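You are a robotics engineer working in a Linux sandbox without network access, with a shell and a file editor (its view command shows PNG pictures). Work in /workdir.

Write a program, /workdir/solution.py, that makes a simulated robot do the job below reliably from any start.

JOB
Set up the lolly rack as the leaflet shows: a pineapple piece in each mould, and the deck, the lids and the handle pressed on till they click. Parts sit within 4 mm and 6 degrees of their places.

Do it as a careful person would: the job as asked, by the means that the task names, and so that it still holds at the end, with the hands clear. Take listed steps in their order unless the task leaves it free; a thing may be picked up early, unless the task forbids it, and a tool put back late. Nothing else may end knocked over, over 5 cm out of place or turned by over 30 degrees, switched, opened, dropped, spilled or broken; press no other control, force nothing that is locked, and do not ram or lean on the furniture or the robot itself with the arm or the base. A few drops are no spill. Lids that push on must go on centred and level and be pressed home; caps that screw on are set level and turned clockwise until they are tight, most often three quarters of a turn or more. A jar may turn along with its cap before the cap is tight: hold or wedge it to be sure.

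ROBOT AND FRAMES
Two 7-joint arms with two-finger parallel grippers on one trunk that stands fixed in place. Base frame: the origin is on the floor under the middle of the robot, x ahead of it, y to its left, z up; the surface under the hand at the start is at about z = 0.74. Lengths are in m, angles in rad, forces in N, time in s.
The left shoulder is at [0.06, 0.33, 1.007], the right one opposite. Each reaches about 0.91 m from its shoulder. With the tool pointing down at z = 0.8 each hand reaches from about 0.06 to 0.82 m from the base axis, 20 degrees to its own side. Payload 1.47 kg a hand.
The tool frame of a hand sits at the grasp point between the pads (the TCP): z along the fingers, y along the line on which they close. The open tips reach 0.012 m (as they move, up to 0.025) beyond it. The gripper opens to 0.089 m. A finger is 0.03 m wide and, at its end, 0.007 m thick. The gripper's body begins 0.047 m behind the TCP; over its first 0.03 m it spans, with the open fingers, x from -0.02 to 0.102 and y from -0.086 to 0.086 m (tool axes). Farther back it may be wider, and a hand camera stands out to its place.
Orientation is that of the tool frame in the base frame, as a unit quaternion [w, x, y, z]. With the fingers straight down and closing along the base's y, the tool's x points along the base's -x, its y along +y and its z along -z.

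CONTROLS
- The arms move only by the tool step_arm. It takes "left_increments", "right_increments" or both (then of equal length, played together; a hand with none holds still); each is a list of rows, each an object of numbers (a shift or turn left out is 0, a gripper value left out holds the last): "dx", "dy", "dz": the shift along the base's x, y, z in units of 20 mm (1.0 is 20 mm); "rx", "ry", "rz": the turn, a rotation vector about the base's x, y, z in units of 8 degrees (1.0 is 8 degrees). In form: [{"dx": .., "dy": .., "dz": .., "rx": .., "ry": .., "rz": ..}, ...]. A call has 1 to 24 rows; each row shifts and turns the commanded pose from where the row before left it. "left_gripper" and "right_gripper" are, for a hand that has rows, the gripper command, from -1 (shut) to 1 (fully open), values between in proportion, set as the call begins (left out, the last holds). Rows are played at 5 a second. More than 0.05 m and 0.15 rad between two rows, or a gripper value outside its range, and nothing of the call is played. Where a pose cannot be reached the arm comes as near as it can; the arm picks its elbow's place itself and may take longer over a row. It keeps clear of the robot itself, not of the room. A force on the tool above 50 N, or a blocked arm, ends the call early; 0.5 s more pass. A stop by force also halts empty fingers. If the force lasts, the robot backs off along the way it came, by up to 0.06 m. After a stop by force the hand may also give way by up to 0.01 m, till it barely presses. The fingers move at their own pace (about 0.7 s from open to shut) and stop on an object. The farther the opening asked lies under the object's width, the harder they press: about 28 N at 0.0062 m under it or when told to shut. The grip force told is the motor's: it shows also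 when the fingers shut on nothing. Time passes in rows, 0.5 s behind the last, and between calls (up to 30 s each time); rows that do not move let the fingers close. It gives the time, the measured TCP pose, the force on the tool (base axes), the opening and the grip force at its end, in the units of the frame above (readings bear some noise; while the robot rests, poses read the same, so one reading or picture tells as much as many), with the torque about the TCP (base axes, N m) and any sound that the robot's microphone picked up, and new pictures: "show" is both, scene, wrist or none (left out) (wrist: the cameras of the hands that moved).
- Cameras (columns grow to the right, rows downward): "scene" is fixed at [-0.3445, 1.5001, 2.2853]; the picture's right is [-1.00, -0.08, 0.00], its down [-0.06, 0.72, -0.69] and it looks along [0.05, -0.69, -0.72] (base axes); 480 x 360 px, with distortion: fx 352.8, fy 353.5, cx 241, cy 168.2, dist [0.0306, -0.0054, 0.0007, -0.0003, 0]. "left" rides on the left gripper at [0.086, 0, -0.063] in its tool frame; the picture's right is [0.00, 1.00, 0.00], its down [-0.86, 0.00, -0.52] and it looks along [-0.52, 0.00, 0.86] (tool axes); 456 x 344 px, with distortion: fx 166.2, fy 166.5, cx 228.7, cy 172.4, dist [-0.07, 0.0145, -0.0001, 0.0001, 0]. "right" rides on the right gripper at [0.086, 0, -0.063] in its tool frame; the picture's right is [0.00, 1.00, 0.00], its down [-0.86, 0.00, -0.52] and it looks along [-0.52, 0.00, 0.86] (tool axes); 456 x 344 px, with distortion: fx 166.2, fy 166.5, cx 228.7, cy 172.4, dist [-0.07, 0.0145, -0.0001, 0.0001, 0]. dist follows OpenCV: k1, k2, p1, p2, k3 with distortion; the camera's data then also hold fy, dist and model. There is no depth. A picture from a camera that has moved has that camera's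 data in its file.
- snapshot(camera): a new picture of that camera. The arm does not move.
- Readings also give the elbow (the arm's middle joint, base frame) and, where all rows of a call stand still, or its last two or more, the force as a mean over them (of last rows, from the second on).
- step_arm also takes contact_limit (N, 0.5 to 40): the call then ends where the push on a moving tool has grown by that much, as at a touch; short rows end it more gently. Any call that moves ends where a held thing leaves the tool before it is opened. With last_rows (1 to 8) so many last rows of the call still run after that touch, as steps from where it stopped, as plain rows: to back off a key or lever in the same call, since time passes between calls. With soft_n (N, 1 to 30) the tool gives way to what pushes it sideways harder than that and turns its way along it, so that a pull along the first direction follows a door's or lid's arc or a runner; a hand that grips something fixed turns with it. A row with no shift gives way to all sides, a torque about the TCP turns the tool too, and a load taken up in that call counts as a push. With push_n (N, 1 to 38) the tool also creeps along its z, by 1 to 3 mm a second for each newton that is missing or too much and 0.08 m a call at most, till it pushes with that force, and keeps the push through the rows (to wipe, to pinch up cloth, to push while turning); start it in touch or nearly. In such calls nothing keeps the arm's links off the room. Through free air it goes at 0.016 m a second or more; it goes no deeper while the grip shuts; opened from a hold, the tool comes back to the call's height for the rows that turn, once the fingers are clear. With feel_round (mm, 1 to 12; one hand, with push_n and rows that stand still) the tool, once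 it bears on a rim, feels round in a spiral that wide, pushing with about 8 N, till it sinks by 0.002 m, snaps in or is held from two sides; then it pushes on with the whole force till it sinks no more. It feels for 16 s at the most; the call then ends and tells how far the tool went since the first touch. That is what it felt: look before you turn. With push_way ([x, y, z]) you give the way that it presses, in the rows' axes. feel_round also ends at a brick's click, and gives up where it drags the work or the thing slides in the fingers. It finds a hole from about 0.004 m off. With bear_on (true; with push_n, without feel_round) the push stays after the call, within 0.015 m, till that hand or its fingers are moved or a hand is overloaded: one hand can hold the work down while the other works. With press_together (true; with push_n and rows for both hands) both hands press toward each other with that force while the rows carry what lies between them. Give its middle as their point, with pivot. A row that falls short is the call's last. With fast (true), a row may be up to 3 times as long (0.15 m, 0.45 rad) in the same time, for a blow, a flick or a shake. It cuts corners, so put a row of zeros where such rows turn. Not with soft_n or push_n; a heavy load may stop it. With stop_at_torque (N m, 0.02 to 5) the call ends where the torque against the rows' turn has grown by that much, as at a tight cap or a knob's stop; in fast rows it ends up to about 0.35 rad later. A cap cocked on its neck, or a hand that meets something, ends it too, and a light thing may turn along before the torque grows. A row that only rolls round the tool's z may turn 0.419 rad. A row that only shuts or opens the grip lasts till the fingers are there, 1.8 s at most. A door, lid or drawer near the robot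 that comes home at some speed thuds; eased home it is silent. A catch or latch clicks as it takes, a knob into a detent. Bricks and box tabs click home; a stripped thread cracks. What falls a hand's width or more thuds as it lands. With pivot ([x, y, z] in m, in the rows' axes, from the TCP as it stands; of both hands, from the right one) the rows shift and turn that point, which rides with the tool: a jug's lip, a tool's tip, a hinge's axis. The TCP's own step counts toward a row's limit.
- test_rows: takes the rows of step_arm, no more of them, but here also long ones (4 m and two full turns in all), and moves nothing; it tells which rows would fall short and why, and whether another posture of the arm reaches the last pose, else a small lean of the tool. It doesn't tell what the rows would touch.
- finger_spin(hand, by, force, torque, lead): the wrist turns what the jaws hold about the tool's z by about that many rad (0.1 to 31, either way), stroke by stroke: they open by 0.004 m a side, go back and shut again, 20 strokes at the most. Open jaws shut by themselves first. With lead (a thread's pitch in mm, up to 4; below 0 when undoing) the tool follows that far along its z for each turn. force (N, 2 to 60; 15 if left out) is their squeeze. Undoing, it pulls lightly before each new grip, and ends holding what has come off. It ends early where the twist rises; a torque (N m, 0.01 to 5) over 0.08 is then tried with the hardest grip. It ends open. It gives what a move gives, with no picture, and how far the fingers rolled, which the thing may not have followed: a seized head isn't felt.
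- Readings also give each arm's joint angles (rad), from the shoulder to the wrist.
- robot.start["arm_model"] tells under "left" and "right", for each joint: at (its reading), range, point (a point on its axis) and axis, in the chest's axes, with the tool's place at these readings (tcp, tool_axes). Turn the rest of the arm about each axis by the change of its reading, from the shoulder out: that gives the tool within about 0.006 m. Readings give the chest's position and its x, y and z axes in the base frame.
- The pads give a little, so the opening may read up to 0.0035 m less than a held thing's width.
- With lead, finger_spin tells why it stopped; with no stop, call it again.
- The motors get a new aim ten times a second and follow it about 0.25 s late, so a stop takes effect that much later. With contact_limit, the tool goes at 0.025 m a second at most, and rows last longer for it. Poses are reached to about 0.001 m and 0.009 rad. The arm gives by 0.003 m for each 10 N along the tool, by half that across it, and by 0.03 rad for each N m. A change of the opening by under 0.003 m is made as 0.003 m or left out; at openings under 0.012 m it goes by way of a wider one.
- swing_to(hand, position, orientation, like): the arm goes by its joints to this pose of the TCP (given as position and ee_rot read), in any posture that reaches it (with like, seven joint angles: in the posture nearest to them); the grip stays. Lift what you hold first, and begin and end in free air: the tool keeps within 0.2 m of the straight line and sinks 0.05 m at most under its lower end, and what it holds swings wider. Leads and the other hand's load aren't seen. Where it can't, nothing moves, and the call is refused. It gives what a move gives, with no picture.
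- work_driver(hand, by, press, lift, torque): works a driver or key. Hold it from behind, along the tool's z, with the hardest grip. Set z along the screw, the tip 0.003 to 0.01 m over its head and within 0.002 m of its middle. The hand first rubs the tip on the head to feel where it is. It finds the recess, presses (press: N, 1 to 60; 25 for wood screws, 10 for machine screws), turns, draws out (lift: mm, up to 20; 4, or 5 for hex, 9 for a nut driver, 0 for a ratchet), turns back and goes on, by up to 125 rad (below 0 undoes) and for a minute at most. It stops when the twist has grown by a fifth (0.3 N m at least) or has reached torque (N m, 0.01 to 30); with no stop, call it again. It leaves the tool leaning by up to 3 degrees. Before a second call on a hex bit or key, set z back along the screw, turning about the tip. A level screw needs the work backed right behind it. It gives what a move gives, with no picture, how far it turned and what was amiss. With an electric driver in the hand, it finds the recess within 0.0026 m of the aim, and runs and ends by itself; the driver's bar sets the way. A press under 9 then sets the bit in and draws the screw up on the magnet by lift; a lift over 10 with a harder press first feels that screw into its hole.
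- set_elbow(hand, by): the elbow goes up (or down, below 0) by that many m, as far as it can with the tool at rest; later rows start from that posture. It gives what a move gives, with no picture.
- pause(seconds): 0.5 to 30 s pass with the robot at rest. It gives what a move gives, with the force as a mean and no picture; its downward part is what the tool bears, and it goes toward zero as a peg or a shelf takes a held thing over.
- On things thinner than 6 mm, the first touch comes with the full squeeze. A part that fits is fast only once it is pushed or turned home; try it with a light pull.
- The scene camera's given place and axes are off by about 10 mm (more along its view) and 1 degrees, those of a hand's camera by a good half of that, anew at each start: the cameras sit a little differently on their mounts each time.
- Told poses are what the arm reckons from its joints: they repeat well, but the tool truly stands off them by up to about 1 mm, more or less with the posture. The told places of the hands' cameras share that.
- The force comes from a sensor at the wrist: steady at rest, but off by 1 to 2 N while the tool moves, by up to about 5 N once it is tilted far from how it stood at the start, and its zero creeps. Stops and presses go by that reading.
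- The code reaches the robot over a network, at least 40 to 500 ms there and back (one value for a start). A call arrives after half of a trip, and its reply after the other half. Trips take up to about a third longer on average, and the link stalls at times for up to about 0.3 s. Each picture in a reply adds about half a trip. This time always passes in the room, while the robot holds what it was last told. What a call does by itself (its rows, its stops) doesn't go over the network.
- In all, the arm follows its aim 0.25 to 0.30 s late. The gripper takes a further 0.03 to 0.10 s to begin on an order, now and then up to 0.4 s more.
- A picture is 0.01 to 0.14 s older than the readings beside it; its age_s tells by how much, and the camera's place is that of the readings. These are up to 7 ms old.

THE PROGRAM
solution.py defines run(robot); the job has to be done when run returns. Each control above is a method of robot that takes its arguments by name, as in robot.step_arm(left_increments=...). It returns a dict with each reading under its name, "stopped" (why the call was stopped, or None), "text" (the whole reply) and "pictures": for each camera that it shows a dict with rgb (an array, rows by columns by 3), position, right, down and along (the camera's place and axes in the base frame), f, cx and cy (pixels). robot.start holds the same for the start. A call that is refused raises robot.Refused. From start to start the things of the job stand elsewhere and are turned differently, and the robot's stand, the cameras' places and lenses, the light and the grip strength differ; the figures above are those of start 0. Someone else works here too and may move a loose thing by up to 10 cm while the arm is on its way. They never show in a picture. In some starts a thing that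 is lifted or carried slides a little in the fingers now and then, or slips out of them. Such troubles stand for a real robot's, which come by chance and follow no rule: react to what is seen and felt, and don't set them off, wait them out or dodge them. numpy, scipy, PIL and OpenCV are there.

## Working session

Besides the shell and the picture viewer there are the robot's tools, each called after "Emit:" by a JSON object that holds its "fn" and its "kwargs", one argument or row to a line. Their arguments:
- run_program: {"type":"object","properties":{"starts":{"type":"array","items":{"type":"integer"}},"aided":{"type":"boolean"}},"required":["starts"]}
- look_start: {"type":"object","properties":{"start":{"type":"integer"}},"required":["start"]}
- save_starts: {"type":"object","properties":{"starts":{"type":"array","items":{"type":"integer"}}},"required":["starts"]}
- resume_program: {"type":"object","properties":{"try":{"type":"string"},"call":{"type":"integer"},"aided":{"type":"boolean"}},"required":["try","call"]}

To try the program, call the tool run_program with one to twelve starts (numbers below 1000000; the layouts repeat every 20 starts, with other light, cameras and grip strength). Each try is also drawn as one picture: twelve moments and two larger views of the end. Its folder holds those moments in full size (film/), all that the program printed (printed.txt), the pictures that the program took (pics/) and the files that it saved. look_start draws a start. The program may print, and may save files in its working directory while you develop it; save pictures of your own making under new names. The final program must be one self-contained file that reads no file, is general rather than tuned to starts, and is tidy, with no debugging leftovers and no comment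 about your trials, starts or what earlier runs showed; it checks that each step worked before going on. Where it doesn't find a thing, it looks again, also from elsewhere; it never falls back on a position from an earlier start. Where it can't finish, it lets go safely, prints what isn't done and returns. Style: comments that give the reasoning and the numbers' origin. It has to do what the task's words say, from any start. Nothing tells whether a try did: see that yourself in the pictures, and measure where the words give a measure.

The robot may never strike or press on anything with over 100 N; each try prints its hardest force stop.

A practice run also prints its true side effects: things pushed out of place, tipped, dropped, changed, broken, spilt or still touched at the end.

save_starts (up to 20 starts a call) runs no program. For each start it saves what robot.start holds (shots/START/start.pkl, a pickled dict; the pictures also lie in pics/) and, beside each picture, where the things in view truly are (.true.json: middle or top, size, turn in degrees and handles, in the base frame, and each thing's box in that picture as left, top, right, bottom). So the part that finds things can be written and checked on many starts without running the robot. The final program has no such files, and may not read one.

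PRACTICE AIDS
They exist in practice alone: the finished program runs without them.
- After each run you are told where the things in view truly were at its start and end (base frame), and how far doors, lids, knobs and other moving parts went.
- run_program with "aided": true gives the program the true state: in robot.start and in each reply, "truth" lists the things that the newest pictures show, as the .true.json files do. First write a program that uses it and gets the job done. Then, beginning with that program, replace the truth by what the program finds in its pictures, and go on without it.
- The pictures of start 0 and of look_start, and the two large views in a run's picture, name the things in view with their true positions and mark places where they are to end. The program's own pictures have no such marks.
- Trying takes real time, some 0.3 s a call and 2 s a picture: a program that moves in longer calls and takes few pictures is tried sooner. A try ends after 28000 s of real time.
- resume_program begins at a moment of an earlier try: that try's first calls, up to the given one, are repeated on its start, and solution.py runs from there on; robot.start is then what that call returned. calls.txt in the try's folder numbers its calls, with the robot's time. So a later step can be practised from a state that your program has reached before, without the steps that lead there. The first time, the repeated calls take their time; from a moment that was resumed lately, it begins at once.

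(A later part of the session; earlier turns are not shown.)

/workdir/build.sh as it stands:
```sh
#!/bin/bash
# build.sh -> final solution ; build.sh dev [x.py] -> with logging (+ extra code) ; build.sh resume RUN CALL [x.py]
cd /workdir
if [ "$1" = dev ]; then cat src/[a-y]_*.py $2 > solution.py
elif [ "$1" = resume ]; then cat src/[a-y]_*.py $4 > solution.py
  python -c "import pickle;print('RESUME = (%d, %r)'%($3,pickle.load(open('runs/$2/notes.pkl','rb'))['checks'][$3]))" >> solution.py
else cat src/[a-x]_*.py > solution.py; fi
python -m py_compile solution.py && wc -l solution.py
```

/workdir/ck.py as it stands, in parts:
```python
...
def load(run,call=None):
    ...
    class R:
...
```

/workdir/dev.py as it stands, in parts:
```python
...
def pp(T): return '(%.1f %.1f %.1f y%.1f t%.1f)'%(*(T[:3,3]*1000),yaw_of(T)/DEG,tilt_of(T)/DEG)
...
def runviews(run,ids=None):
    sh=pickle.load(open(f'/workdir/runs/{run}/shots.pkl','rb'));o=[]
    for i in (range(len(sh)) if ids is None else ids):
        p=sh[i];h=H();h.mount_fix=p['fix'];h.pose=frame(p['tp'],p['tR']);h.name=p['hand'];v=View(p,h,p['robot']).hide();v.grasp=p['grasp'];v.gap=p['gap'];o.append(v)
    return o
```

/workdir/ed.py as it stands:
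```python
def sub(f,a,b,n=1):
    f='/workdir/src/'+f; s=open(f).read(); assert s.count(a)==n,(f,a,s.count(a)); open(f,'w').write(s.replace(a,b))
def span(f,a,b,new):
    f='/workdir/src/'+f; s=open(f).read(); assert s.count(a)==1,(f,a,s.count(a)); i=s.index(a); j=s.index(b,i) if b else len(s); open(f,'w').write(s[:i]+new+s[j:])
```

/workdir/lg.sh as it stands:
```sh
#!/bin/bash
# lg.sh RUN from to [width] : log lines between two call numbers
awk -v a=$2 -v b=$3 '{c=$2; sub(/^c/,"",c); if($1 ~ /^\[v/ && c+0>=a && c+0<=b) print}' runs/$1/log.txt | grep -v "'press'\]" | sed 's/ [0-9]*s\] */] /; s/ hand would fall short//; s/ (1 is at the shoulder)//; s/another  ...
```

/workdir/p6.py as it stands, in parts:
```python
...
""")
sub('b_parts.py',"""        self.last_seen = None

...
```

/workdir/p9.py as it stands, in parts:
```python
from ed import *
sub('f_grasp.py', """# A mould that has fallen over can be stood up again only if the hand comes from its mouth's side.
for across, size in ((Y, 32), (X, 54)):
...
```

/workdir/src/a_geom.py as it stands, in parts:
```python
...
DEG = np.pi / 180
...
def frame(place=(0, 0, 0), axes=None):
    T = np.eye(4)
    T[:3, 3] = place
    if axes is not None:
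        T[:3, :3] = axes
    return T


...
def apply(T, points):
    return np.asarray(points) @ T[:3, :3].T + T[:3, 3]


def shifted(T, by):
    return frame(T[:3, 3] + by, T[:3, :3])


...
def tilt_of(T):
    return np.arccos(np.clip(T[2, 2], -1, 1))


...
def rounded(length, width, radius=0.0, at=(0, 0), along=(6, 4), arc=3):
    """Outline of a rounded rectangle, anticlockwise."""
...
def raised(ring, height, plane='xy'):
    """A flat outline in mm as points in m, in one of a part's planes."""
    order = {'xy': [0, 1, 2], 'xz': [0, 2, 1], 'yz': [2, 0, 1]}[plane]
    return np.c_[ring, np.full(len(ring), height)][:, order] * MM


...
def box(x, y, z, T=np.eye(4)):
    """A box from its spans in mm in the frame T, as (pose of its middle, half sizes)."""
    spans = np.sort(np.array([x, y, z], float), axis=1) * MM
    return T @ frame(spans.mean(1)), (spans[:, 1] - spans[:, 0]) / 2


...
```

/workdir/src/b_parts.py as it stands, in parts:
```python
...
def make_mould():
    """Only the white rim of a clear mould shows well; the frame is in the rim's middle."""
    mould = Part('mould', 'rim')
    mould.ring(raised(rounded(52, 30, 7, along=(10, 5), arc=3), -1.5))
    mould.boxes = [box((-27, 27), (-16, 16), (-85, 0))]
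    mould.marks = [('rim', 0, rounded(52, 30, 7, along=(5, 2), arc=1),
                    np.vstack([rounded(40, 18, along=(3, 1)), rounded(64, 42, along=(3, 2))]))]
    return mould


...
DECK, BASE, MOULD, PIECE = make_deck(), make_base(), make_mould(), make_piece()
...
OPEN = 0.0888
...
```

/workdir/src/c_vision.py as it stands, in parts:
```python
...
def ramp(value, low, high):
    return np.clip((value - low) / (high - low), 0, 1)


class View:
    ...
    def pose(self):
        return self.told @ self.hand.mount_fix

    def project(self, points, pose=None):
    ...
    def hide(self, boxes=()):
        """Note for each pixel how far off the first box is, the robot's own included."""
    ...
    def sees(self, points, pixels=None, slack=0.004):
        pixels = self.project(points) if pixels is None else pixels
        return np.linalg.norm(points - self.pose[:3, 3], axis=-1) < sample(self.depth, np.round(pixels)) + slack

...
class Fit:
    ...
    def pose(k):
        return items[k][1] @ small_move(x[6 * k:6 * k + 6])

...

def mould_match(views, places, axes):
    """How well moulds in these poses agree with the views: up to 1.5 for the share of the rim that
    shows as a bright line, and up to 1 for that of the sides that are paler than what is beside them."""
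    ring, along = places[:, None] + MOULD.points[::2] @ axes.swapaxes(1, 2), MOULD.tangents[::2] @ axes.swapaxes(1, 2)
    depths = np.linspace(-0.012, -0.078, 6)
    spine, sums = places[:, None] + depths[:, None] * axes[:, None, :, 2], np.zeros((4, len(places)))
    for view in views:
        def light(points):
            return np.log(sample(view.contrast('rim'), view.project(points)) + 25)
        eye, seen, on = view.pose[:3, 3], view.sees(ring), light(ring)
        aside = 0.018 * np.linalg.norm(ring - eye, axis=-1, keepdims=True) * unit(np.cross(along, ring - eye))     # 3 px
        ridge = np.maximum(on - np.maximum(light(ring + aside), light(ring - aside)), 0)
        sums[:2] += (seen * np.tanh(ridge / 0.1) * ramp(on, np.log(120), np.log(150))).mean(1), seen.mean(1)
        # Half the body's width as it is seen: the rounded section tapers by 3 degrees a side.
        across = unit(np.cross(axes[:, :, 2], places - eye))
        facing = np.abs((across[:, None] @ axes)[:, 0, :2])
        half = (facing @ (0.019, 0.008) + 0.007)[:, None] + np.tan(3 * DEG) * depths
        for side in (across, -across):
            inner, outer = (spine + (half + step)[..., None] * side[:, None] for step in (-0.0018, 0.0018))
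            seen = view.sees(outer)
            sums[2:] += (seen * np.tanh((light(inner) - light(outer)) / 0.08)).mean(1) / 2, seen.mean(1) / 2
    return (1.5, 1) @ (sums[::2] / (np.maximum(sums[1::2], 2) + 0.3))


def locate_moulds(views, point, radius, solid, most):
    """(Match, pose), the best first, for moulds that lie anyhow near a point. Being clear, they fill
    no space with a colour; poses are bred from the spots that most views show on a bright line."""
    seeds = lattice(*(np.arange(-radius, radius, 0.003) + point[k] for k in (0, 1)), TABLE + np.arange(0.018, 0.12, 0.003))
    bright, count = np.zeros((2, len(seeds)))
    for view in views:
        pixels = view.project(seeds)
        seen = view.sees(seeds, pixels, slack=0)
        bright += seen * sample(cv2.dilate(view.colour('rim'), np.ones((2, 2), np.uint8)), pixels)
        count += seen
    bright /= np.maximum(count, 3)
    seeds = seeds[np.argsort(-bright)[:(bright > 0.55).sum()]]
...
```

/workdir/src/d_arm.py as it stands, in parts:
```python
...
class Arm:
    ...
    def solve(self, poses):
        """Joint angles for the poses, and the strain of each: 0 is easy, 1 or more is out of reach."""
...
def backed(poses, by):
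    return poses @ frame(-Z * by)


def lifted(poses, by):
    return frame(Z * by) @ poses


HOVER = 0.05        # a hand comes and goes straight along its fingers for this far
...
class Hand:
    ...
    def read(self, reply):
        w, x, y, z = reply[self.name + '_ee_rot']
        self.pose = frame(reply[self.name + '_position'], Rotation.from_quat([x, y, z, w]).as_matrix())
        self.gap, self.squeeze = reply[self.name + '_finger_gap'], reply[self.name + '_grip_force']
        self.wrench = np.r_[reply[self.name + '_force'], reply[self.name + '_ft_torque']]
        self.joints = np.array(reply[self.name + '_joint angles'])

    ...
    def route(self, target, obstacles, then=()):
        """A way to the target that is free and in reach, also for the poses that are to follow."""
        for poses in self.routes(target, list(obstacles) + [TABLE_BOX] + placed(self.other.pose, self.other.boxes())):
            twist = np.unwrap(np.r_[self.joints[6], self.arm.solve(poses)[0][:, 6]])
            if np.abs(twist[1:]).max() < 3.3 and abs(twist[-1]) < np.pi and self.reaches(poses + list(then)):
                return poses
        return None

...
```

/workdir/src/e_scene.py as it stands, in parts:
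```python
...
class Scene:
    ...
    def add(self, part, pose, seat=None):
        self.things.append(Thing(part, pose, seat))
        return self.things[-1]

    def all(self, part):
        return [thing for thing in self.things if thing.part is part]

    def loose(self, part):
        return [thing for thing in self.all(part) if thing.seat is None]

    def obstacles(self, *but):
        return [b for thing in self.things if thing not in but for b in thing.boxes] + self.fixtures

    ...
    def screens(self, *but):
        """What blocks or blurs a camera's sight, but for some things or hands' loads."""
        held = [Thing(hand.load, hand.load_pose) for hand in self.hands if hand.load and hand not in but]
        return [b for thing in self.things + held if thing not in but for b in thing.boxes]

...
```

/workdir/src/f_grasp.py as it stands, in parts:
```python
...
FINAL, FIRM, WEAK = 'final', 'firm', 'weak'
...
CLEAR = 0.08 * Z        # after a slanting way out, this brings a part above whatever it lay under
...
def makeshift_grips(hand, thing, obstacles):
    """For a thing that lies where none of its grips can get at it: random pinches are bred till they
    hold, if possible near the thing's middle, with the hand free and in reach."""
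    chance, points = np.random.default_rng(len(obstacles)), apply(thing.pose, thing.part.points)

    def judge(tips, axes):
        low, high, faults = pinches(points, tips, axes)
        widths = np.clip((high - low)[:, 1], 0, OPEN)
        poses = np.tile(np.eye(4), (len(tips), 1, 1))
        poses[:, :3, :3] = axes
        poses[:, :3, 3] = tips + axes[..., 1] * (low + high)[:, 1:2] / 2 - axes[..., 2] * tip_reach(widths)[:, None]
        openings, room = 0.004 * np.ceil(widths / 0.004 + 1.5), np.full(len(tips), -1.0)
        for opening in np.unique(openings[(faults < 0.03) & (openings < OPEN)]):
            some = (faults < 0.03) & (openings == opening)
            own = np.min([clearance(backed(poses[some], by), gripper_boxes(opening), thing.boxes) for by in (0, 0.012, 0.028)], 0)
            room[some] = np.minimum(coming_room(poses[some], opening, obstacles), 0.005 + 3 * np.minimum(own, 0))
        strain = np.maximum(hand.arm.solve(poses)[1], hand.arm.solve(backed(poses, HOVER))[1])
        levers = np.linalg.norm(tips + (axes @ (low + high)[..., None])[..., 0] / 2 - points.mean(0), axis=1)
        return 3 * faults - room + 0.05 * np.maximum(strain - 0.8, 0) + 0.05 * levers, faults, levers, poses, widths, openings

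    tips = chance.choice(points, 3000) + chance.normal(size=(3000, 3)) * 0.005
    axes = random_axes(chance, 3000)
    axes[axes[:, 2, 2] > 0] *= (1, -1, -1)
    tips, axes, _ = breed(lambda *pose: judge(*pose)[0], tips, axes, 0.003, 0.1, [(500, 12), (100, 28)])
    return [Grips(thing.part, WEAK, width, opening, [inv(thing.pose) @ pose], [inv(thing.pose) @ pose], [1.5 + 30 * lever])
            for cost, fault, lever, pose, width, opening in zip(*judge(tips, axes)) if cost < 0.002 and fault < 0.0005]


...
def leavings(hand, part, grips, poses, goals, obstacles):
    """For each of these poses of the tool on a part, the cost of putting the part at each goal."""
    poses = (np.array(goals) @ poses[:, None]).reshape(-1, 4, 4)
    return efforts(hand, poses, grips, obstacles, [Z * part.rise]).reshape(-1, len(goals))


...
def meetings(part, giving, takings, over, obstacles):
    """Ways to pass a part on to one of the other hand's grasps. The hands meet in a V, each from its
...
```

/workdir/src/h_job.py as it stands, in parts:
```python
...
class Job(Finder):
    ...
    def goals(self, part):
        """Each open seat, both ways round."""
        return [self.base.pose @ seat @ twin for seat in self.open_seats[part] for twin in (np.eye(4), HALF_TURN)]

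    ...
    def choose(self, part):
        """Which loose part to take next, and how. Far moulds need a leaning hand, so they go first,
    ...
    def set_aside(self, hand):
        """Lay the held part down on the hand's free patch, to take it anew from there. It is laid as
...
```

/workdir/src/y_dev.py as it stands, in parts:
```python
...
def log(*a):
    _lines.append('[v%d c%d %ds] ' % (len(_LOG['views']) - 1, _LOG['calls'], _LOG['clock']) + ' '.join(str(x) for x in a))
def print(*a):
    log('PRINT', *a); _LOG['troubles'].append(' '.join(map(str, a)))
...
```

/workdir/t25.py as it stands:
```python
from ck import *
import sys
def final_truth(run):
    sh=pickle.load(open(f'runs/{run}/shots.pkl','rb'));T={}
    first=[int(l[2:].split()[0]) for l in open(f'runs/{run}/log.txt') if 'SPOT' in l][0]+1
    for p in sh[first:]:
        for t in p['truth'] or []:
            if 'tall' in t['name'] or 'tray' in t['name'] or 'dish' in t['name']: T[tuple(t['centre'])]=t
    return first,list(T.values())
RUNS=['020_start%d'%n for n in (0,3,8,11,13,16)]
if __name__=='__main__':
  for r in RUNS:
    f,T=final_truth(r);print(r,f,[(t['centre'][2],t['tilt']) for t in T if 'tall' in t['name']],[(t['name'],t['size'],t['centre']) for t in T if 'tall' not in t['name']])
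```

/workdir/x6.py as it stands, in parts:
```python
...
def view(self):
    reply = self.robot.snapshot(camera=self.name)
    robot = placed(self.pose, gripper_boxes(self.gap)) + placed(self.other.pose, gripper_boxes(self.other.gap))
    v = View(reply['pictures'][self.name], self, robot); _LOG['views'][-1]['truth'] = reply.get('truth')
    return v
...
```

```bash
cd /workdir && ./lg.sh 022_start5 745 1160 150 | grep -E "take|set_aside|let_go|PRINT|SEEK|hand_over|put " | grep -v "\['" | head -24; cat ck.py; cat tk.py
```

```text
[v147 c745] PRINT starting over: the lid caught on an edge
[v147 c745] put left (547.6 295.5 831.3 y91.9 t0.1) tilt 59
[v149 c761] let_go (545.9 296.5 832.6 y92.2 t0.7)
[v150 c764] take right (441.4 -45.1 758.1 y73.7 t98.1) firm g1 w58 cost 0.0 tilt 11 out [ 0.  0. 65.]
[v151 c776] hand_over right
[v151 c812] set_aside right lid
[v151 c815] let_go (562.6 -268.4 760.7 y73.7 t98.2)
[v154 c905] PRINT looking on elsewhere: the right camera cannot be brought to look at [ 0.56 -0.27  0.76]
[v161 c987] SEEK lid 1 -> 2 of 2 calls 170
[v161 c987] take right (571.2 -270.6 757.7 y-106.3 t111.8) firm g1 w58 cost 0.0 tilt 11 out [ 0.  0. 65.]
[v162 c995] hand_over right
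[v162 c1031] set_aside right lid
[v162 c1034] let_go (562.2 -267.5 757.1 y-106.3 t111.4)
[v165 c1119] PRINT looking on elsewhere: the right camera cannot be brought to look at [ 0.56 -0.27  0.76]
[v172 c1151] SEEK lid 1 -> 2 of 2 calls 115
[v172 c1151] take right (564.1 -268.0 757.6 y73.6 t112.2) firm g1 w58 cost 0.0 tilt 12 out [ 0.  0. 65.]
[v173 c1159] hand_over right
# offline: job=load(run, call) rebuilds the Job of a checkpoint (hands at their aims)
from dev import *
import builtins
exec(compile(open('/workdir/src/y_dev.py').read().split('def _trace')[0].replace('def print(','def _print('),'y','exec'))
def load(run,call=None):
    n=int(run.split('start')[1])%20
    class R:
        start=pickle.load(open(f'/workdir/shots/{n}/start.pkl','rb')); Refused=KeyError
    job=Job(R); C=pickle.load(open(f'/workdir/runs/{run}/notes.pkl','rb'))['checks']
    _load(job,C[call if call else max(C)])
    for h in job.hands: h.pose=h.aim; h.reaches=lambda p:True
    return job
import pickle,sys,numpy as np
from scipy.spatial.transform import Rotation as R
np.set_printoptions(precision=1,suppress=True,linewidth=170)
for c,h,p,q,e,j,f,g in pickle.load(open(f'runs/{sys.argv[1]}/notes.pkl','rb'))['track']:
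    if int(sys.argv[2])<=c<=int(sys.argv[3]):
        M=R.from_quat(q[1:]+q[:1]).as_matrix();print(c,h,np.array(p)*1000,'z',(M[:,2]*100).round(),'y',(M[:,1]*100).round(),'F',f,'gap',g,'elb',e)
```

```bash
cd /workdir && cat > t31.py <<'EOF'
from ck import *
import glob
from scipy.spatial.transform import Rotation as R
for r in sorted(glob.glob('runs/021_start*'))[:6]+['runs/022_start5','runs/022_start1','runs/022_start10']:
    r=r[5:];job=load(r);tr=pickle.load(open(f'runs/{r}/notes.pkl','rb'))['track'];out=r
    for h in job.hands:
        T=[t for t in tr if t[1]==h.name]
        P=np.array([frame(t[2],R.from_quat(t[3][1:]+t[3][:1]).as_matrix()) for t in T]);J=np.array([t[5] for t in T]);E=np.array([t[4] for t in T])
        q=h.arm.solve(P)[0];d=np.abs(q-J)
        out+=' | %s n%d j3 off p50 %.1f p90 %.1f max %.1f; >.9: %d >1.2: %d; elbow min %.2f'%(h.name[0],len(T),*np.percentile(d[:,2],[50,90,100]),(d[:,2]>.9).sum(),(d[:,2]>1.2).sum(),E[:,2].min())
        if r.startswith('022') and h.name=='right': out+='\n  last J %s easy %s'%(J[-1].round(1),q[-1].round(1))
    print(out, ' swings',open(f'runs/{r}/log.txt').read().count('swing '))
print(job.right.arm.range.round(2).tolist())
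EOF
python t31.py
```

```text
021_start0 | l n346 j3 off p50 0.6 p90 1.8 max 2.8; >.9: 47 >1.2: 45; elbow min 1.15 | r n126 j3 off p50 0.9 p90 2.0 max 2.4; >.9: 59 >1.2: 47; elbow min 1.08  swings 6
021_start10 | l n317 j3 off p50 0.3 p90 0.6 max 1.1; >.9: 4 >1.2: 0; elbow min 1.10 | r n176 j3 off p50 0.6 p90 1.0 max 2.4; >.9: 36 >1.2: 14; elbow min 1.08  swings 4
021_start11 | l n323 j3 off p50 0.3 p90 0.8 max 1.8; >.9: 22 >1.2: 6; elbow min 1.13 | r n137 j3 off p50 0.8 p90 1.5 max 2.4; >.9: 52 >1.2: 21; elbow min 1.06  swings 6
021_start12 | l n352 j3 off p50 1.4 p90 2.0 max 2.8; >.9: 256 >1.2: 215; elbow min 1.00 | r n101 j3 off p50 0.4 p90 0.8 max 2.8; >.9: 6 >1.2: 5; elbow min 1.16  swings 4
021_start13 | l n281 j3 off p50 0.4 p90 0.9 max 2.1; >.9: 27 >1.2: 14; elbow min 1.21 | r n158 j3 off p50 0.4 p90 1.9 max 2.0; >.9: 58 >1.2: 46; elbow min 1.12  swings 5
021_start14 | l n422 j3 off p50 0.3 p90 0.7 max 1.1; >.9: 13 >1.2: 0; elbow min 1.06 | r n131 j3 off p50 0.4 p90 1.0 max 2.4; >.9: 17 >1.2: 1; elbow min 1.08  swings 6
022_start5 | l n382 j3 off p50 1.1 p90 2.2 max 2.8; >.9: 259 >1.2: 126; elbow min 1.06 | r n354 j3 off p50 0.7 p90 1.5 max 2.0; >.9: 113 >1.2: 83; elbow min 1.03
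  last J [-0.1  1.3  0.7  0.7  2.6 -1.5 -2.5] easy [0.1 0.5 0.  1.8 0.1 1.1 0.4]  swings 5
022_start1 | l n703 j3 off p50 0.6 p90 2.2 max 2.7; >.9: 226 >1.2: 213; elbow min 1.03 | r n280 j3 off p50 0.9 p90 1.5 max 2.3; >.9: 153 >1.2: 56; elbow min 1.04
  last J [ 0.6  1.   0.8  1.2  1.5 -1.2 -3. ] easy [ 0.9  0.5 -0.2  1.8 -1.3  0.6  0.3]  swings 3
022_start10 | l n53 j3 off p50 0.2 p90 0.7 max 1.1; >.9: 3 >1.2: 0; elbow min 1.21 | r n124 j3 off p50 2.2 p90 2.6 max 3.0; >.9: 101 >1.2: 101; elbow min 1.07
  last J [-2.6 -1.2  2.3  0.8 -1.4 -1.5  3. ] easy [ 0.2  0.5  0.1  1.7  1.1  0.9 -0.4]  swings 2
[[-3.05, 3.05], [-2.02, 2.06], [-3.05, 3.05], [-0.05, 3.16], [-3.05, 3.05], [-1.66, 3.11], [-3.05, 3.05]]
```

```bash
cd /workdir && ./lg.sh 022_start6 420 800 150 | grep -E "take |SEEK|spot_tumbled|confirm|PRINT" | cut -c1-130 | head -40; echo; ./lg.sh 022_start18 2100 2400 150 | grep -E "take |SEEK|DROP|spot_tumbled|set_aside|PRINT" | cut -c1-130 | tail -12; echo;  ./lg.sh 022_start13 440 500 150 | grep -E "take|SEEK|DROP|spot_|confirm|PRINT" | cut -c1-150 | tail -14
```

```text
[v82 c423] PRINT starting over: the pineapple piece slipped from the left hand
[v95 c481] fit#95 spot_tumbled pineapple piece (656.3 59.0 826.7 y-134.2 t105.4) [1.9, 0.2, -0.5, 0.4, -8.4, 0.1] 0.44 35
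[v95 c481] SEEK pineapple piece 4 -> 5 of 5 calls 58
[v95 c481] take right (452.8 107.5 744.1 y-103.0 t0.0) final g0 w24 cost 0.0 tilt 0 out [ 0.  0. 30.]
[v96 c488] fit#96 confirm pineapple piece (454.2 109.1 744.1 y-102.7 t0.0) [-1.9, 1.1, -0.1, 0.0, 0.0, 0.2] 0.82 27
[v98 c503] take left (444.1 56.4 744.1 y-105.5 t0.0) final g0 w24 cost 0.1 tilt 0 out [ 0.  0. 30.]
[v99 c510] fit#98 confirm pineapple piece (444.8 56.7 744.0 y-104.1 t0.0) [-0.5, 0.6, -0.1, -0.0, 0.0, 1.4] 0.78 25
[v101 c525] take left (403.3 61.5 743.9 y-108.8 t0.0) final g0 w24 cost 0.0 tilt 0 out [ 0.  0. 30.]
[v102 c529] fit#100 confirm pineapple piece (403.1 61.7 743.9 y-107.1 t0.0) [-0.2, -0.2, -0.1, -0.0, 0.0, 1.7] 0.68 21
[v104 c545] take left (457.6 174.9 743.9 y-86.9 t0.0) final g0 w24 cost 0.8 tilt 0 out [ 0.  0. 30.]
[v105 c550] fit#102 confirm pineapple piece (458.0 174.8 743.8 y-86.4 t0.0) [0.1, 0.3, -0.1, 0.0, -0.0, 0.5] 0.77 24
[v107 c567] take left (656.3 59.0 826.7 y-134.2 t105.4) weak g4 w29 cost 2.4 tilt 18 out [ 0.  0. 30.]
[v108 c571] fit#104 confirm pineapple piece (656.3 59.0 826.7 y-134.2 t105.4) [0.0, 0.0, 0.0, 0.0, 0.0, 0.0] 0.00 0
[v108 c571] PRINT starting over: the pineapple piece is not where it was
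[v122 c614] fit#107 spot_tumbled pineapple piece (591.2 122.3 817.0 y63.8 t52.8) [2.8, 4.9, -0.8, -2.1, -5.7, 2.1] 0.23 17
[v125 c623] fit#108 spot_tumbled pineapple piece (601.6 113.0 817.1 y138.5 t73.9) [1.1, -0.7, -0.3, -1.5, -1.7, -2.5] 0.34 23
[v125 c623] SEEK pineapple piece 0 -> 1 of 1 calls 48
[v125 c623] take left (601.6 113.0 817.1 y138.5 t73.9) weak g4 w14 cost 2.6 tilt 30 out [ 0.  0. 30.]
[v126 c627] fit#109 confirm pineapple piece (601.6 113.0 817.1 y138.5 t73.9) [0.0, 0.0, 0.0, 0.0, 0.0, 0.0] 0.00 0
[v126 c627] PRINT starting over: the pineapple piece is not where it was
[v134 c652] fit#110 spot_tumbled pineapple piece (588.3 140.1 830.2 y93.5 t140.9) [-0.1, 0.0, -0.0, -0.0, -1.5, 0.1] 0.44 38
[v134 c652] SEEK pineapple piece 0 -> 1 of 1 calls 21
[v134 c652] take left (588.3 140.1 830.2 y93.5 t140.9) weak g4 w24 cost 1.8 tilt 26 out [ 0.  0. 30.]
[v135 c656] fit#111 confirm pineapple piece (590.5 140.3 831.9 y93.8 t140.9) [0.0, 2.8, 0.1, -0.0, 0.0, -0.4] 0.19 6
[v135 c682] PRINT starting over: the left hand did not get hold of the pineapple piece
[v148 c727] fit#114 spot_tumbled pineapple piece (647.3 174.6 803.8 y94.2 t86.7) [-4.1, 3.5, 0.6, 5.8, -0.1, 2.9] 0.72 31
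[v148 c727] SEEK pineapple piece 0 -> 1 of 1 calls 45
[v148 c727] take left (647.3 174.6 803.8 y94.2 t86.7) weak g4 w25 cost 3.5 tilt 11 out [ 0.  0. 30.]
[v149 c731] fit#115 confirm pineapple piece (647.5 173.9 801.1 y94.2 t86.7) [-0.8, -2.7, 0.1, 0.0, -0.0, -1.1] 0.26 7
[v149 c736] PRINT starting over: the left hand did not get there: stopped in row 3 (left hand): the force on the tool changed by a
[v162 c776] fit#118 spot_tumbled pineapple piece (544.7 174.8 809.9 y94.5 t156.6) [2.7, -0.1, -1.0, 1.5, 1.8, -1.8] 0.51 19
[v165 c785] fit#119 spot_tumbled pineapple piece (607.7 247.0 805.6 y27.6 t50.3) [-5.1, 0.1, -0.6, -1.1, 11.7, -1.4] 0.40 37
[v165 c785] SEEK pineapple piece 0 -> 1 of 1 calls 49
[v165 c785] take left (607.7 247.0 805.6 y27.6 t50.3) weak g4 w28 cost 2.9 tilt 16 out [ 0.  0. 30.]
[v166 c789] fit#120 confirm pineapple piece (607.7 247.3 805.8 y27.7 t50.3) [-0.0, 0.3, -0.0, 0.0, 0.0, 0.1] 0.00 0
[v166 c789] PRINT starting over: the pineapple piece is not where it was

[v651 c2242] take left (459.3 139.0 744.1 y-86.0 t0.0) final g0 w24 cost 0.6 tilt 0 out [ 0.  0. 30.]
[v652 c2253] DROP pineapple piece (458.8 139.4 899.2 y-86.2 t0.4)
[v652 c2256] PRINT starting over: the pineapple piece slipped from the left hand
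[v656 c2270] SEEK pineapple piece 4 -> 5 of 4 calls 14
[v656 c2270] take left (411.3 189.3 743.5 y-75.2 t0.0) final g2 w16 cost 1.9 tilt 0 out [ 0.  0. 30.]
[v657 c2276] PRINT starting over: the pineapple piece is not where it was
[v661 c2291] SEEK pineapple piece 4 -> 5 of 4 calls 15
[v661 c2291] take left (441.4 261.4 744.0 y-81.1 t0.0) final g0 w24 cost 0.0 tilt 0 out [ 0.  0. 30.]
[v664 c2312] take left (411.4 188.9 743.3 y-76.0 t0.0) final g2 w16 cost 1.9 tilt 0 out [ 0.  0. 30.]
[v667 c2334] take left (417.1 157.7 743.3 y-40.6 t0.0) final g0 w24 cost 0.7 tilt 0 out [ 0.  0. 30.]
[v670 c2353] take left (409.8 126.1 743.2 y-65.4 t0.0) final g0 w24 cost 0.0 tilt 0 out [ 0.  0. 30.]
[v671 c2363] PRINT Traceback (most recent call last):

[v85 c453] fit#90 confirm pineapple piece (366.8 303.3 743.4 y-146.2 t0.0) [-2.6, -0.9, -0.0, 0.0, -0.0, -3.5] 0.60 24
[v85 c455] ['take'] left [367.2, 302.7, 775.3] F [0.1, 0.0, -0.1] [0.01, 0.0, -0.01] gap 0.0376 0.1 stopped in row 16 (left hand): the force 
[v85 c457] PRINT starting over: the left hand did not get there: stopped in row 16 (left hand): the force on the tool changed by as much as was asked;
[v89 c470] fit#91 spot_upright pineapple piece (365.6 304.0 742.2 y-165.4 t0.0) [0.9, 0.8, -1.8, -0.0, -0.0, 2.6] 0.72 105
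[v89 c470] SEEK pineapple piece 0 -> 1 of 1 calls 13
[v89 c470] take left (365.6 304.0 742.2 y-165.4 t0.0) final g0 w24 cost 0.6 tilt 0 out [ 0.  0. 30.]
[v90 c474] fit#92 confirm pineapple piece (365.3 304.3 742.1 y-165.7 t0.0) [0.2, -0.3, -0.1, 0.0, 0.0, -0.3] 0.79 26
[v90 c476] ['take'] left [365.8, 304.9, 775.3] F [-0.1, 0.2, -0.4] [-0.02, -0.02, 0.0] gap 0.038 0.2 stopped in row 15 (left hand): the force 
[v90 c478] PRINT starting over: the left hand did not get there: stopped in row 15 (left hand): the force on the tool changed by as much as was asked;
[v94 c491] fit#93 spot_upright pineapple piece (365.8 304.0 741.8 y-160.6 t0.0) [0.7, -0.6, -2.2, 0.0, 0.0, 7.4] 0.56 66
[v94 c491] SEEK pineapple piece 0 -> 1 of 1 calls 13
[v94 c491] take left (365.8 304.0 741.8 y-160.6 t0.0) final g1 w24 cost 0.6 tilt 14 out [ 0.  0. 30.]
[v95 c495] fit#94 confirm pineapple piece (366.4 303.1 741.6 y-160.7 t0.0) [-0.2, 1.0, -0.1, -0.0, -0.0, -0.2] 0.70 23
[v95 c498] ['take', 'pinch'] left [368.5, 297.3, 775.1] F [1.7, 1.0, 1.6] [0.02, -0.02, 0.03] gap 0.0236 4.0  
```

```bash
cd /workdir && cat > p11.py <<'EOF'
from ed import *
sub('b_parts.py', """    mould.boxes = [box((-27, 27), (-16, 16), (-85, 0))]
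""", """    # Its walls taper by 3 degrees a side.
    mould.wall = np.vstack([raised(rounded(53 + 0.1 * z, 31 + 0.1 * z, 7, along=(4, 2), arc=2), z) for z in np.linspace(0, -84, 13)])
    mould.boxes = [box((-27 - 0.05 * z, 27 + 0.05 * z), (-16 - 0.05 * z, 16 + 0.05 * z), (z - 28.3, z)) for z in (0, -28.3, -56.6)]
""")
sub('f_grasp.py', """    chance, points = np.random.default_rng(len(obstacles)), apply(thing.pose, thing.part.points)
""", """    chance, points = np.random.default_rng(len(obstacles)), apply(thing.pose, MOULD.wall if thing.part is MOULD else thing.part.points)
""")
EOF
python p11.py && ./build.sh dev && cat dev.py | head -30 && cat > t32.py <<'EOF'
from ck import *
import time,re
def fake(job):
    for h in job.hands:
        h.joints=h.arm.solve([h.pose])[0][0]; h.gap=OPEN
        def follow(poses,h=h,**k): h.pose=h.aim=poses[-1]; h.joints=h.arm.solve([h.pose])[0][0]
        h.follow=follow; h.unwind=lambda *a:None
    def lay(h,d):
        P=lifted(h.load_pose,-d+.012);job.add(h.load,P);print(' -> lay t%.0f'%(tilt_of(P)/DEG),end='')
    job.lay_down=lay
def play(job):
    t=time.time()
    for _ in range(4):
        try:
            g=job.choose(MOULD);h=g.hand;at=g.thing.pose@g.pose;h.gap=g.grips.opening
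            rt=h.route(backed(at,HOVER),job.obstacles())
            print(' | %s %s w%d a%d z%d c%.1f%s'%(h.name[0],g.grips.kind,g.grips.width*1000,180-tilt_of(g.held)/DEG,backed(g.held,-.02)[2,3]*1000,g.cost,'' if rt else ' NOROUTE'),end='')
            job.things.remove(g.thing);h.grasp=g;h.gap=g.grips.width;h.follow([shifted(at,g.out+CLEAR*g.out[:2].any())])
            if g.grips.kind==FINAL and np.isfinite(leavings(h,MOULD,g.grips,g.held[None],job.goals(MOULD),job.obstacles()).min()): print(' PUT',end='');break
            if job.meetings(MOULD,g,job.obstacles()): print(' PASS',end='');break
            job.set_aside(h);h.grasp=None;h.follow([lifted(h.pose,.1)])
        except Trouble as e: print('  ',e,end='');break
    print(' %.0fs'%(time.time()-t))
if __name__=='__main__':
  for r,c in (('022_start2',316),('022_start18',373),('022_start1',482),('022_start17',401)):
    C=pickle.load(open(f'runs/{r}/notes.pkl','rb'))['checks']
    for k in sorted(C,reverse=True):
        if k<=c:
            job=load(r,k)
            if job.loose(MOULD): break
    for m in job.loose(MOULD):
        job=load(r,k);fake(job);job.things=[t for t in job.things if t not in job.loose(MOULD)];job.add(MOULD,m.pose)
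        print(r,k,pp(m.pose),'axis',m.pose[:3,2].round(2),end='');play(job)
EOF
python t32.py
```

```text
2144 solution.py
# offline loader of the solution's sources
import os; os.environ.setdefault('OMP_NUM_THREADS','1')
import glob,pickle,json,time
for _f in sorted(glob.glob('/workdir/src/[a-x]_*.py')): exec(compile(open(_f).read(),_f,'exec'))
np.set_printoptions(precision=1,suppress=True,linewidth=170)
class H:
    gap=0; load=None
    def __init__(s,c=None): s.mount_fix=np.eye(4) if c is None else small_move(np.array(c[:6])); s.pose=np.eye(4)
def mkview(p,h,boxes=()):
    h.pose=frame(p['tp'],p['tR']); return View(p,h,placed(h.pose,gripper_boxes(p['gap']))).hide(boxes)
def startviews(i,hands=None):
    d=pickle.load(open(f'/workdir/shots/{i}/start.pkl','rb'));o=[]
    for n in('left','right'):
        p=dict(d['pictures'][n]);q=d[n+'_ee_rot'];p.update(tp=d[n+'_position'],tR=Rotation.from_quat(q[1:]+q[:1]).as_matrix(),gap=OPEN);o.append(mkview(p,H()))
    return o
def truth(i):
    T={}
    for t in json.load(open(f'/workdir/shots/{i}/pics/000_left.true.json'))['things']:T.setdefault(t['name'],[]).append(t)
    return T
def pp(T): return '(%.1f %.1f %.1f y%.1f t%.1f)'%(*(T[:3,3]*1000),yaw_of(T)/DEG,tilt_of(T)/DEG)
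def draw(v,items=(),sc=2,crop=None,depth=False):
    im=cv2.resize(np.clip(v.rgb[:,:,::-1],0,255).astype('u1'),None,fx=sc,fy=sc,interpolation=cv2.INTER_CUBIC);al=[]
    if depth:
        m=cv2.resize((v.depth<depth).astype('u1'),None,fx=sc,fy=sc,interpolation=cv2.INTER_NEAREST);cv2.drawContours(im,cv2.findContours(m,cv2.RETR_LIST,cv2.CHAIN_APPROX_NONE)[0],-1,(0,255,255),1)
    for part,T in items:
        if len(part.points): uv=v.outline(part,T)[1]
        else: uv=v.project(apply(T@part.boxes[0][0],lattice(np.linspace(-1,1,20),[0],[-1,1])*part.boxes[0][1]))
        al.append(uv)
        for q in (uv+.5)*sc-.5: cv2.circle(im,(int(round(q[0])),int(round(q[1]))),1,(255,0,255),-1)
    if crop is not None and al and len(np.vstack(al)):
022_start2 307 (933.2 516.5 755.6 y121.4 t87.4) axis [0.8 0.5 0.1] | l weak w50 a134 z-38 c6.6 -> lay t87 | l final w54 a30 z-9 c2.5 PUT 5s
022_start18 363 (628.3 581.2 829.3 y-89.9 t0.0) axis [-0.  0.  1.] | l final w32 a9 z-8 c0.0 PUT 0s
022_start18 363 (643.5 582.3 815.7 y89.9 t91.7) axis [ 1. -0. -0.] | l weak w50 a81 z-60 c5.5 NOROUTE -> lay t92 | l final w54 a59 z-6 c3.0 PUT 7s
022_start1 472 (827.3 332.8 769.3 y-36.9 t88.2) axis [0. 1. 0.]   no mould is to be had 5s
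022_start17 351 (477.9 482.6 830.2 y-90.0 t0.1) axis [-0.  0.  1.] | l final w32 a0 z-8 c0.0 PUT 0s
```

```bash
cd /workdir && cat show.py | head -20; grep -n "SEEK mould\|DROP mould" runs/022_start18/log.txt | head -5 | cut -c1-90; grep -n "SEEK mould\|DROP mould" runs/022_start1/log.txt | head -5 | cut -c1-90; python - <<'EOF'
import pickle
for r,a,b in (('022_start18',38,75),('022_start1',44,110)):
    S=pickle.load(open(f'/workdir/runs/{r}/shots.pkl','rb'))
    seen=set()
    for k in range(a,b):
        for t in S[k]['truth'] or []:
            if 'tall' in t['name'] and t.get('tilt',0)>3:
                key=tuple(t['centre'])
                if key not in seen: seen.add(key);print(r,k,t)
EOF
```

```text
from dev import *
import sys
# show.py run scale ncols ids...   (ids may be a-b)
run,sc,nc=sys.argv[1],float(sys.argv[2]),int(sys.argv[3]);ids=[]
for a in sys.argv[4:]:
    ids+=list(range(int(a.split('-')[0]),int(a.split('-')[1])+1)) if '-' in a else [int(a)]
tile([draw(v,(),sc,depth=float(os.environ.get('D',0))) for v in runviews(run,ids)],nc,(int(456*sc),int(344*sc)),labels=ids)
70:[v41 c201 418s] SEEK mould 0 -> 6 of 6 calls 16
86:[v45 c229 483s] DROP mould (595.5 293.8 974.7 y-91.6 t2.3)
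106:[v72 c319 664s] SEEK mould 4 -> 5 of 5 calls 87
145:[v91 c406 862s] SEEK mould 0 -> 2 of 2 calls 33
171:[v122 c518 1106s] SEEK mould 0 -> 1 of 1 calls 94
67:[v41 c197 359s] SEEK mould 0 -> 6 of 6 calls 16
113:[v54 c277 517s] DROP mould (641.7 226.0 979.6 y-91.6 t0.2)
142:[v111 c464 854s] SEEK mould 1 -> 2 of 2 calls 184
155:[v124 c515 956s] SEEK mould 0 -> 1 of 1 calls 33
160:[v134 c548 1019s] SEEK mould 0 -> 1 of 1 calls 33
022_start18 46 {'name': 'tall lolly mould', 'centre': [0.494, 0.242, 0.76], 'size': [0.054, 0.032, 0.085], 'yaw': -49.0, 'tilt': 81, 'foot_top_z': [0.735, 0.784]}
```

```bash
cd /workdir && python show.py 022_start18 1 3 46-51 && cp v/a.png v/b.png && python show.py 022_start1 1 3 55-60
```

```text
(no output)
```

View /workdir/v/b.png

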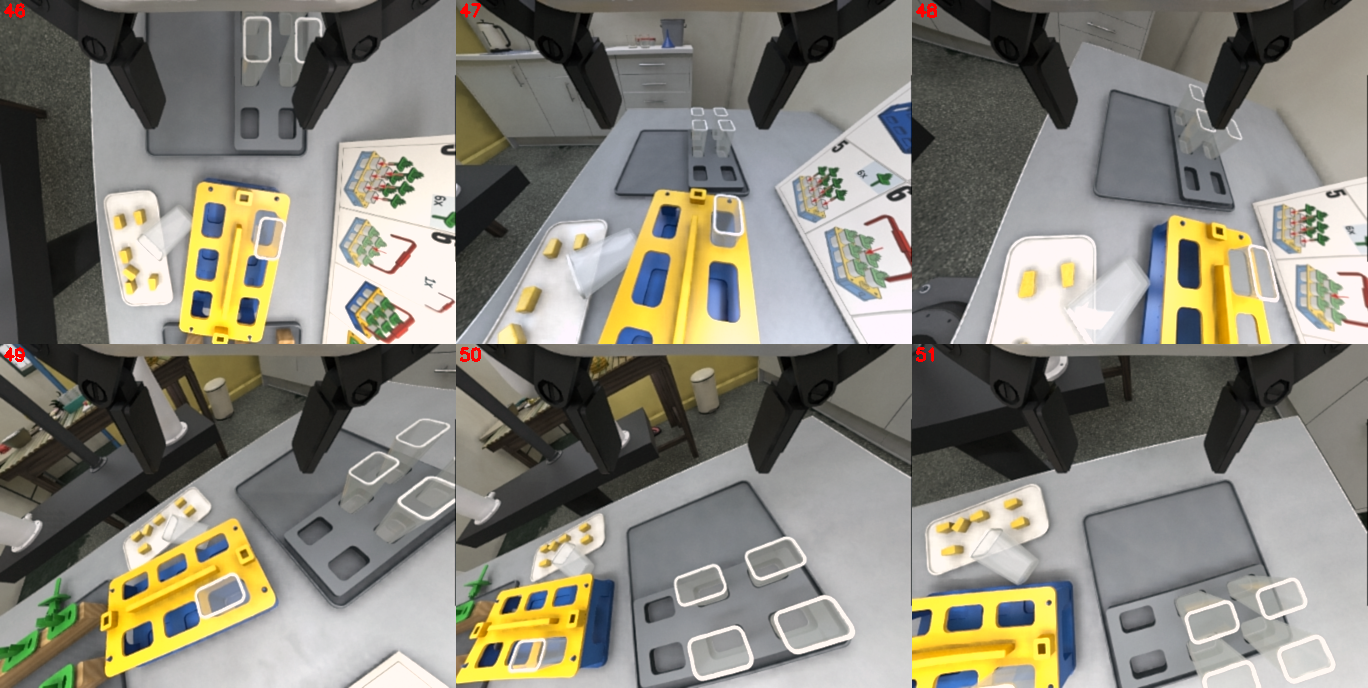

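View /workdir/v/a.png

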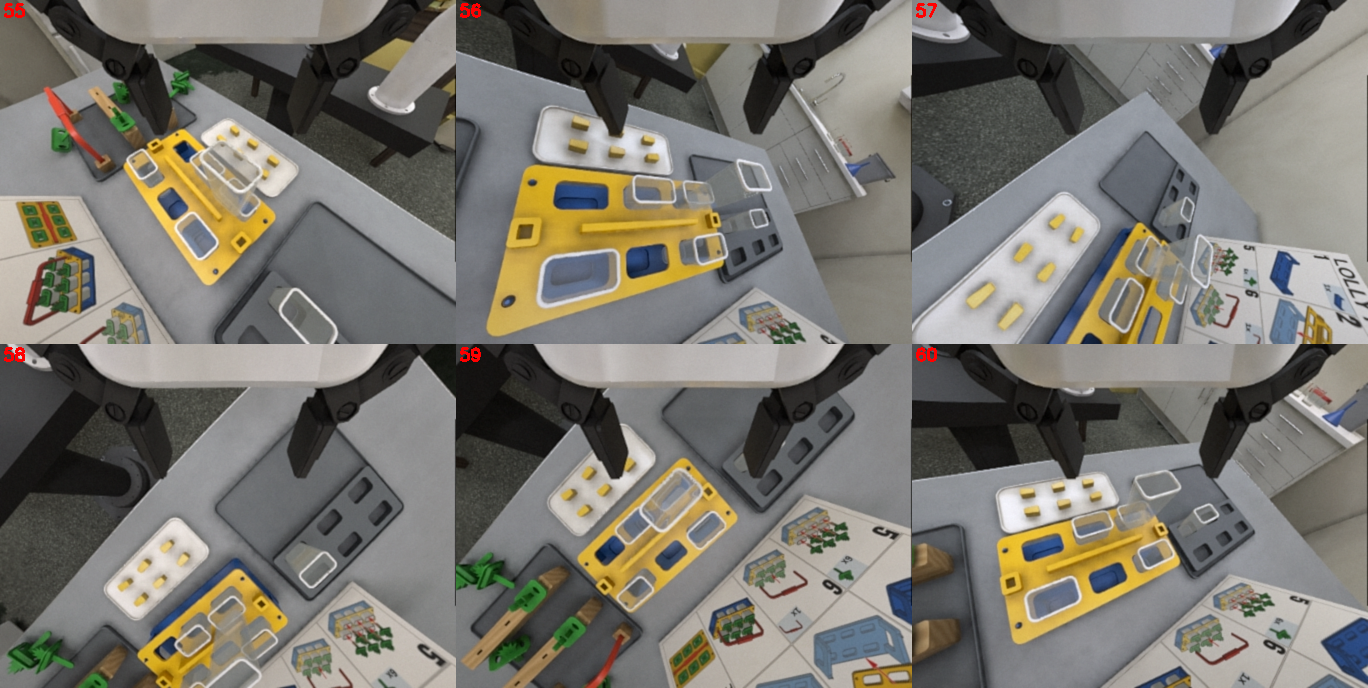

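```bash
cd /workdir && cat t26.py; sed -n '30,60p' dev.py | grep -A8 "def runviews"; python - <<'EOF'
import pickle,numpy as np
S=pickle.load(open('/workdir/runs/022_start18/shots.pkl','rb'))
for k,pts in ((47,[(130,275),(150,255),(115,265),(75,290),(170,215)]),(48,[(205,290),(190,320),(130,300),(100,200)]),(46,[(175,230),(150,245),(125,235),(120,160)])):
    print(k,[S[k]['rgb'][y,x].tolist() for x,y in pts])
EOF
```

```text
from t25 import *
exec(open('m9.py').read())
from multiprocessing import Pool
def one(r):
    f,T=final_truth(r);T=[t for t in T if 'tall' in t['name'] and t['centre'][2]>.7]
    job=load(r);V=runviews(r,range(f,f+24));out=[]
    job.things=[t for t in job.things if t.part is not MOULD]
    for v in V: v.hide(job.screens())
    C=np.array([t['centre'] for t in T])
    for k in range(6):
        vs=V[4*k:4*k+4]
        aim=np.array([float(x) for x in [l for l in open(f'/workdir/runs/{r}/log.txt') if 'SPOT' in l][k].split('[')[2].strip()[:-1].split()])
        t0=time.time()
        L=locate_moulds(vs,aim,.2,job.screens(),12)
        near=[i for i,c in enumerate(C) if np.linalg.norm((c-aim)[:2])<.16]
        for s,P in L:
            mid=apply(P,-.0425*Z)
            more=sorted([v for v in V if v not in vs and v.sees(np.array([mid,P[:3,3]])).all()],key=lambda v:np.linalg.norm(v.pose[:3,3]-mid))[:6:2]
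            s2=0
            if s>.9:
                L2=locate_moulds(vs+more,P[:3,3],.04,job.screens(),2)
                if L2: s2,P=L2[0]
            mid=apply(P,-.0425*Z);d=np.linalg.norm(C-mid,axis=1);i=d.argmin()
            out.append((r,k,P,np.array([s,s2]),i,d[i]*1000,tilt_of(P)/DEG-T[i]['tilt'],np.linalg.norm((mid-aim)[:2])))
        out.append((r,k,None,near,time.time()-t0,len(L)))
    return out
if __name__=='__main__':
    O=sum(Pool(2).map(one,RUNS),[]);pickle.dump(O,open('o26.pkl','wb'))
    R=[o for o in O if o[2] is not None]
    sc=lambda o:o[3][1]
    for name,sel in (('good<4',lambda o:o[5]<4 and abs(o[6])<8),('near<30',lambda o:o[5]<30 and not(o[5]<4 and abs(o[6])<8)),('ghost',lambda o:o[5]>=30)):
        S=sorted([o for o in R if sel(o)],key=sc,reverse=True);print(name,len(S),' '.join('%.0f/%.0f'%tuple(o[3]*100)+('(%.0f)'%o[5])*(name[0]=='n') for o in (S[::4]+S[-8:] if name[0]=='g' and name[1]=='o' else S[:12])))
    for o in O:
        if o[2] is None:
            for i in o[3]:
                b=sorted([x for x in R if x[:2]==o[:2] and x[4]==i and x[5]<30],key=sc)
                if not b or b[-1][5]>4: print('miss',o[0][4:],o[1],i,b and '%.0fmm %.0f/%.0f'%(b[-1][5],*b[-1][3]*100),end='; ')
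    print('\nwanted',sum(len(o[3]) for o in O if o[2] is None),'time',np.mean([o[4] for o in O if o[2] is None]))
def runviews(run,ids=None):
    sh=pickle.load(open(f'/workdir/runs/{run}/shots.pkl','rb'));o=[]
    for i in (range(len(sh)) if ids is None else ids):
        p=sh[i];h=H();h.mount_fix=p['fix'];h.pose=frame(p['tp'],p['tR']);h.name=p['hand'];v=View(p,h,p['robot']).hide();v.grasp=p['grasp'];v.gap=p['gap'];o.append(v)
    return o
47 [[26, 28, 26], [30, 33, 31], [31, 32, 28], [145, 152, 140], [140, 154, 156]]
48 [[89, 93, 84], [98, 102, 93], [18, 20, 20], [147, 162, 165]]
46 [[63, 71, 75], [32, 34, 34], [155, 170, 174], [96, 105, 107]]
```

```bash
cd /workdir && cat > m10.py <<'EOF'
import inspect as _i
_src=open('/workdir/src/c_vision.py').read();_src=_src[_src.index('def mould_match'):]
def _r(a,b):
    global _src; assert _src.count(a)==1,a; _src=_src.replace(a,b)
_r('np.arange(0.018, 0.12, 0.003)','np.arange(0.018, 0.18, 0.003)')
if os.environ.get('P','1')=='1':
  _r("""        ridge = np.maximum(on - np.maximum(light(ring + aside), light(ring - aside)), 0)
""","""        beside = np.maximum(light(ring + aside), light(ring - aside))
        ridge, seen = np.maximum(on - beside, 0), seen * (1 - 0.7 * ramp(beside, np.log(225), np.log(245)))
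""")
  _r("""            seen = view.sees(outer)
            sums[2:] += (seen * np.tanh((light(inner) - light(outer)) / 0.08)).mean(1) / 2, seen.mean(1) / 2
""","""            behind = light(outer)
            seen = view.sees(outer) * np.tanh((np.log(232) - behind) / 0.06)
            sums[2:] += (seen * np.tanh((light(inner) - behind) / 0.08)).mean(1) / 2, np.abs(seen).mean(1) / 2
""")
exec(_src)
EOF
cat > t33.py <<'EOF'
from ck import *
exec(open('m10.py').read())
import sys
for r,c,ids,pt,true,show in (('022_start18',229,range(46,50),(.595,.294,.8),(.494,.242,.76),0),('022_start1',277,range(55,59),(.642,.226,.8),(.628,.23,.87),0)):
    C=pickle.load(open(f'runs/{r}/notes.pkl','rb'))['checks'];job=load(r,min(k for k in C if k>=c))
    V=runviews(r,ids)
    for v in V: v.hide(job.screens())
    L=locate_moulds(V,np.array(pt),.2,job.screens(),10)
    print(r,[(round(s,2),int(np.linalg.norm(apply(P,-.0425*Z)-true)*1000)) for s,P in L])
    if r.endswith('18'):
        allv=runviews(r,range(46,400));mid=np.array(true)
        for v in allv: v.depth=None
        near=sorted([v for v in allv if (abs(v.project(mid[None])[0]-(228,150))<(150,90)).all()],key=lambda v:np.linalg.norm(v.pose[:3,3]-mid))[:9:3]
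        for v in near: v.hide(job.screens())
        L=locate_moulds(V+near,np.array((.467,.217,.765)),.04,job.screens(),3);print('  close',[round(np.linalg.norm(v.pose[:3,3]-mid),2) for v in near],[(round(s,2),pp(P),int(np.linalg.norm(apply(P,-.0425*Z)-true)*1000)) for s,P in L])
EOF
P=0 python t33.py & P=1 python t33.py | sed 's/^/NEW /'; wait
```

```text
022_start18 [(np.float64(1.13), 327), (np.float64(1.09), 277), (np.float64(1.07), 276), (np.float64(1.07), 309), (np.float64(1.02), 309), (np.float64(0.98), 283), (np.float64(0.94), 308), (np.float64(0.93), 6), (np.float64(0.88), 317), (np.float64(0.8), 329)]
  close [np.float64(0.24), np.float64(0.25), np.float64(0.25)] [(np.float64(0.88), '(468.3 209.3 772.4 y-48.9 t77.5)', 5), (np.float64(0.78), '(421.6 184.3 797.2 y-66.7 t66.9)', 129)]
022_start1 [(np.float64(1.65), 16), (np.float64(1.12), 248), (np.float64(1.04), 92), (np.float64(0.99), 243), (np.float64(0.98), 90), (np.float64(0.97), 217), (np.float64(0.97), 260), (np.float64(0.89), 231), (np.float64(0.84), 87), (np.float64(0.84), 214)]
NEW 022_start18 [(np.float64(1.24), 284), (np.float64(1.15), 271), (np.float64(1.14), 296), (np.float64(1.13), 305), (np.float64(1.11), 328), (np.float64(1.07), 269), (np.float64(1.06), 325), (np.float64(1.01), 344), (np.float64(0.98), 332), (np.float64(0.85), 4)]
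NEW   close [np.float64(0.24), np.float64(0.25), np.float64(0.25)] [(np.float64(0.98), '(466.0 211.1 774.8 y-46.0 t74.0)', 4), (np.float64(0.84), '(422.5 179.5 769.5 y148.0 t97.7)', 120)]
NEW 022_start1 [(np.float64(1.71), 16), (np.float64(1.15), 248), (np.float64(1.11), 247), (np.float64(1.04), 85), (np.float64(1.04), 245), (np.float64(1.02), 93), (np.float64(0.99), 189), (np.float64(0.93), 263), (np.float64(0.9), 94), (np.float64(0.85), 214)]
```

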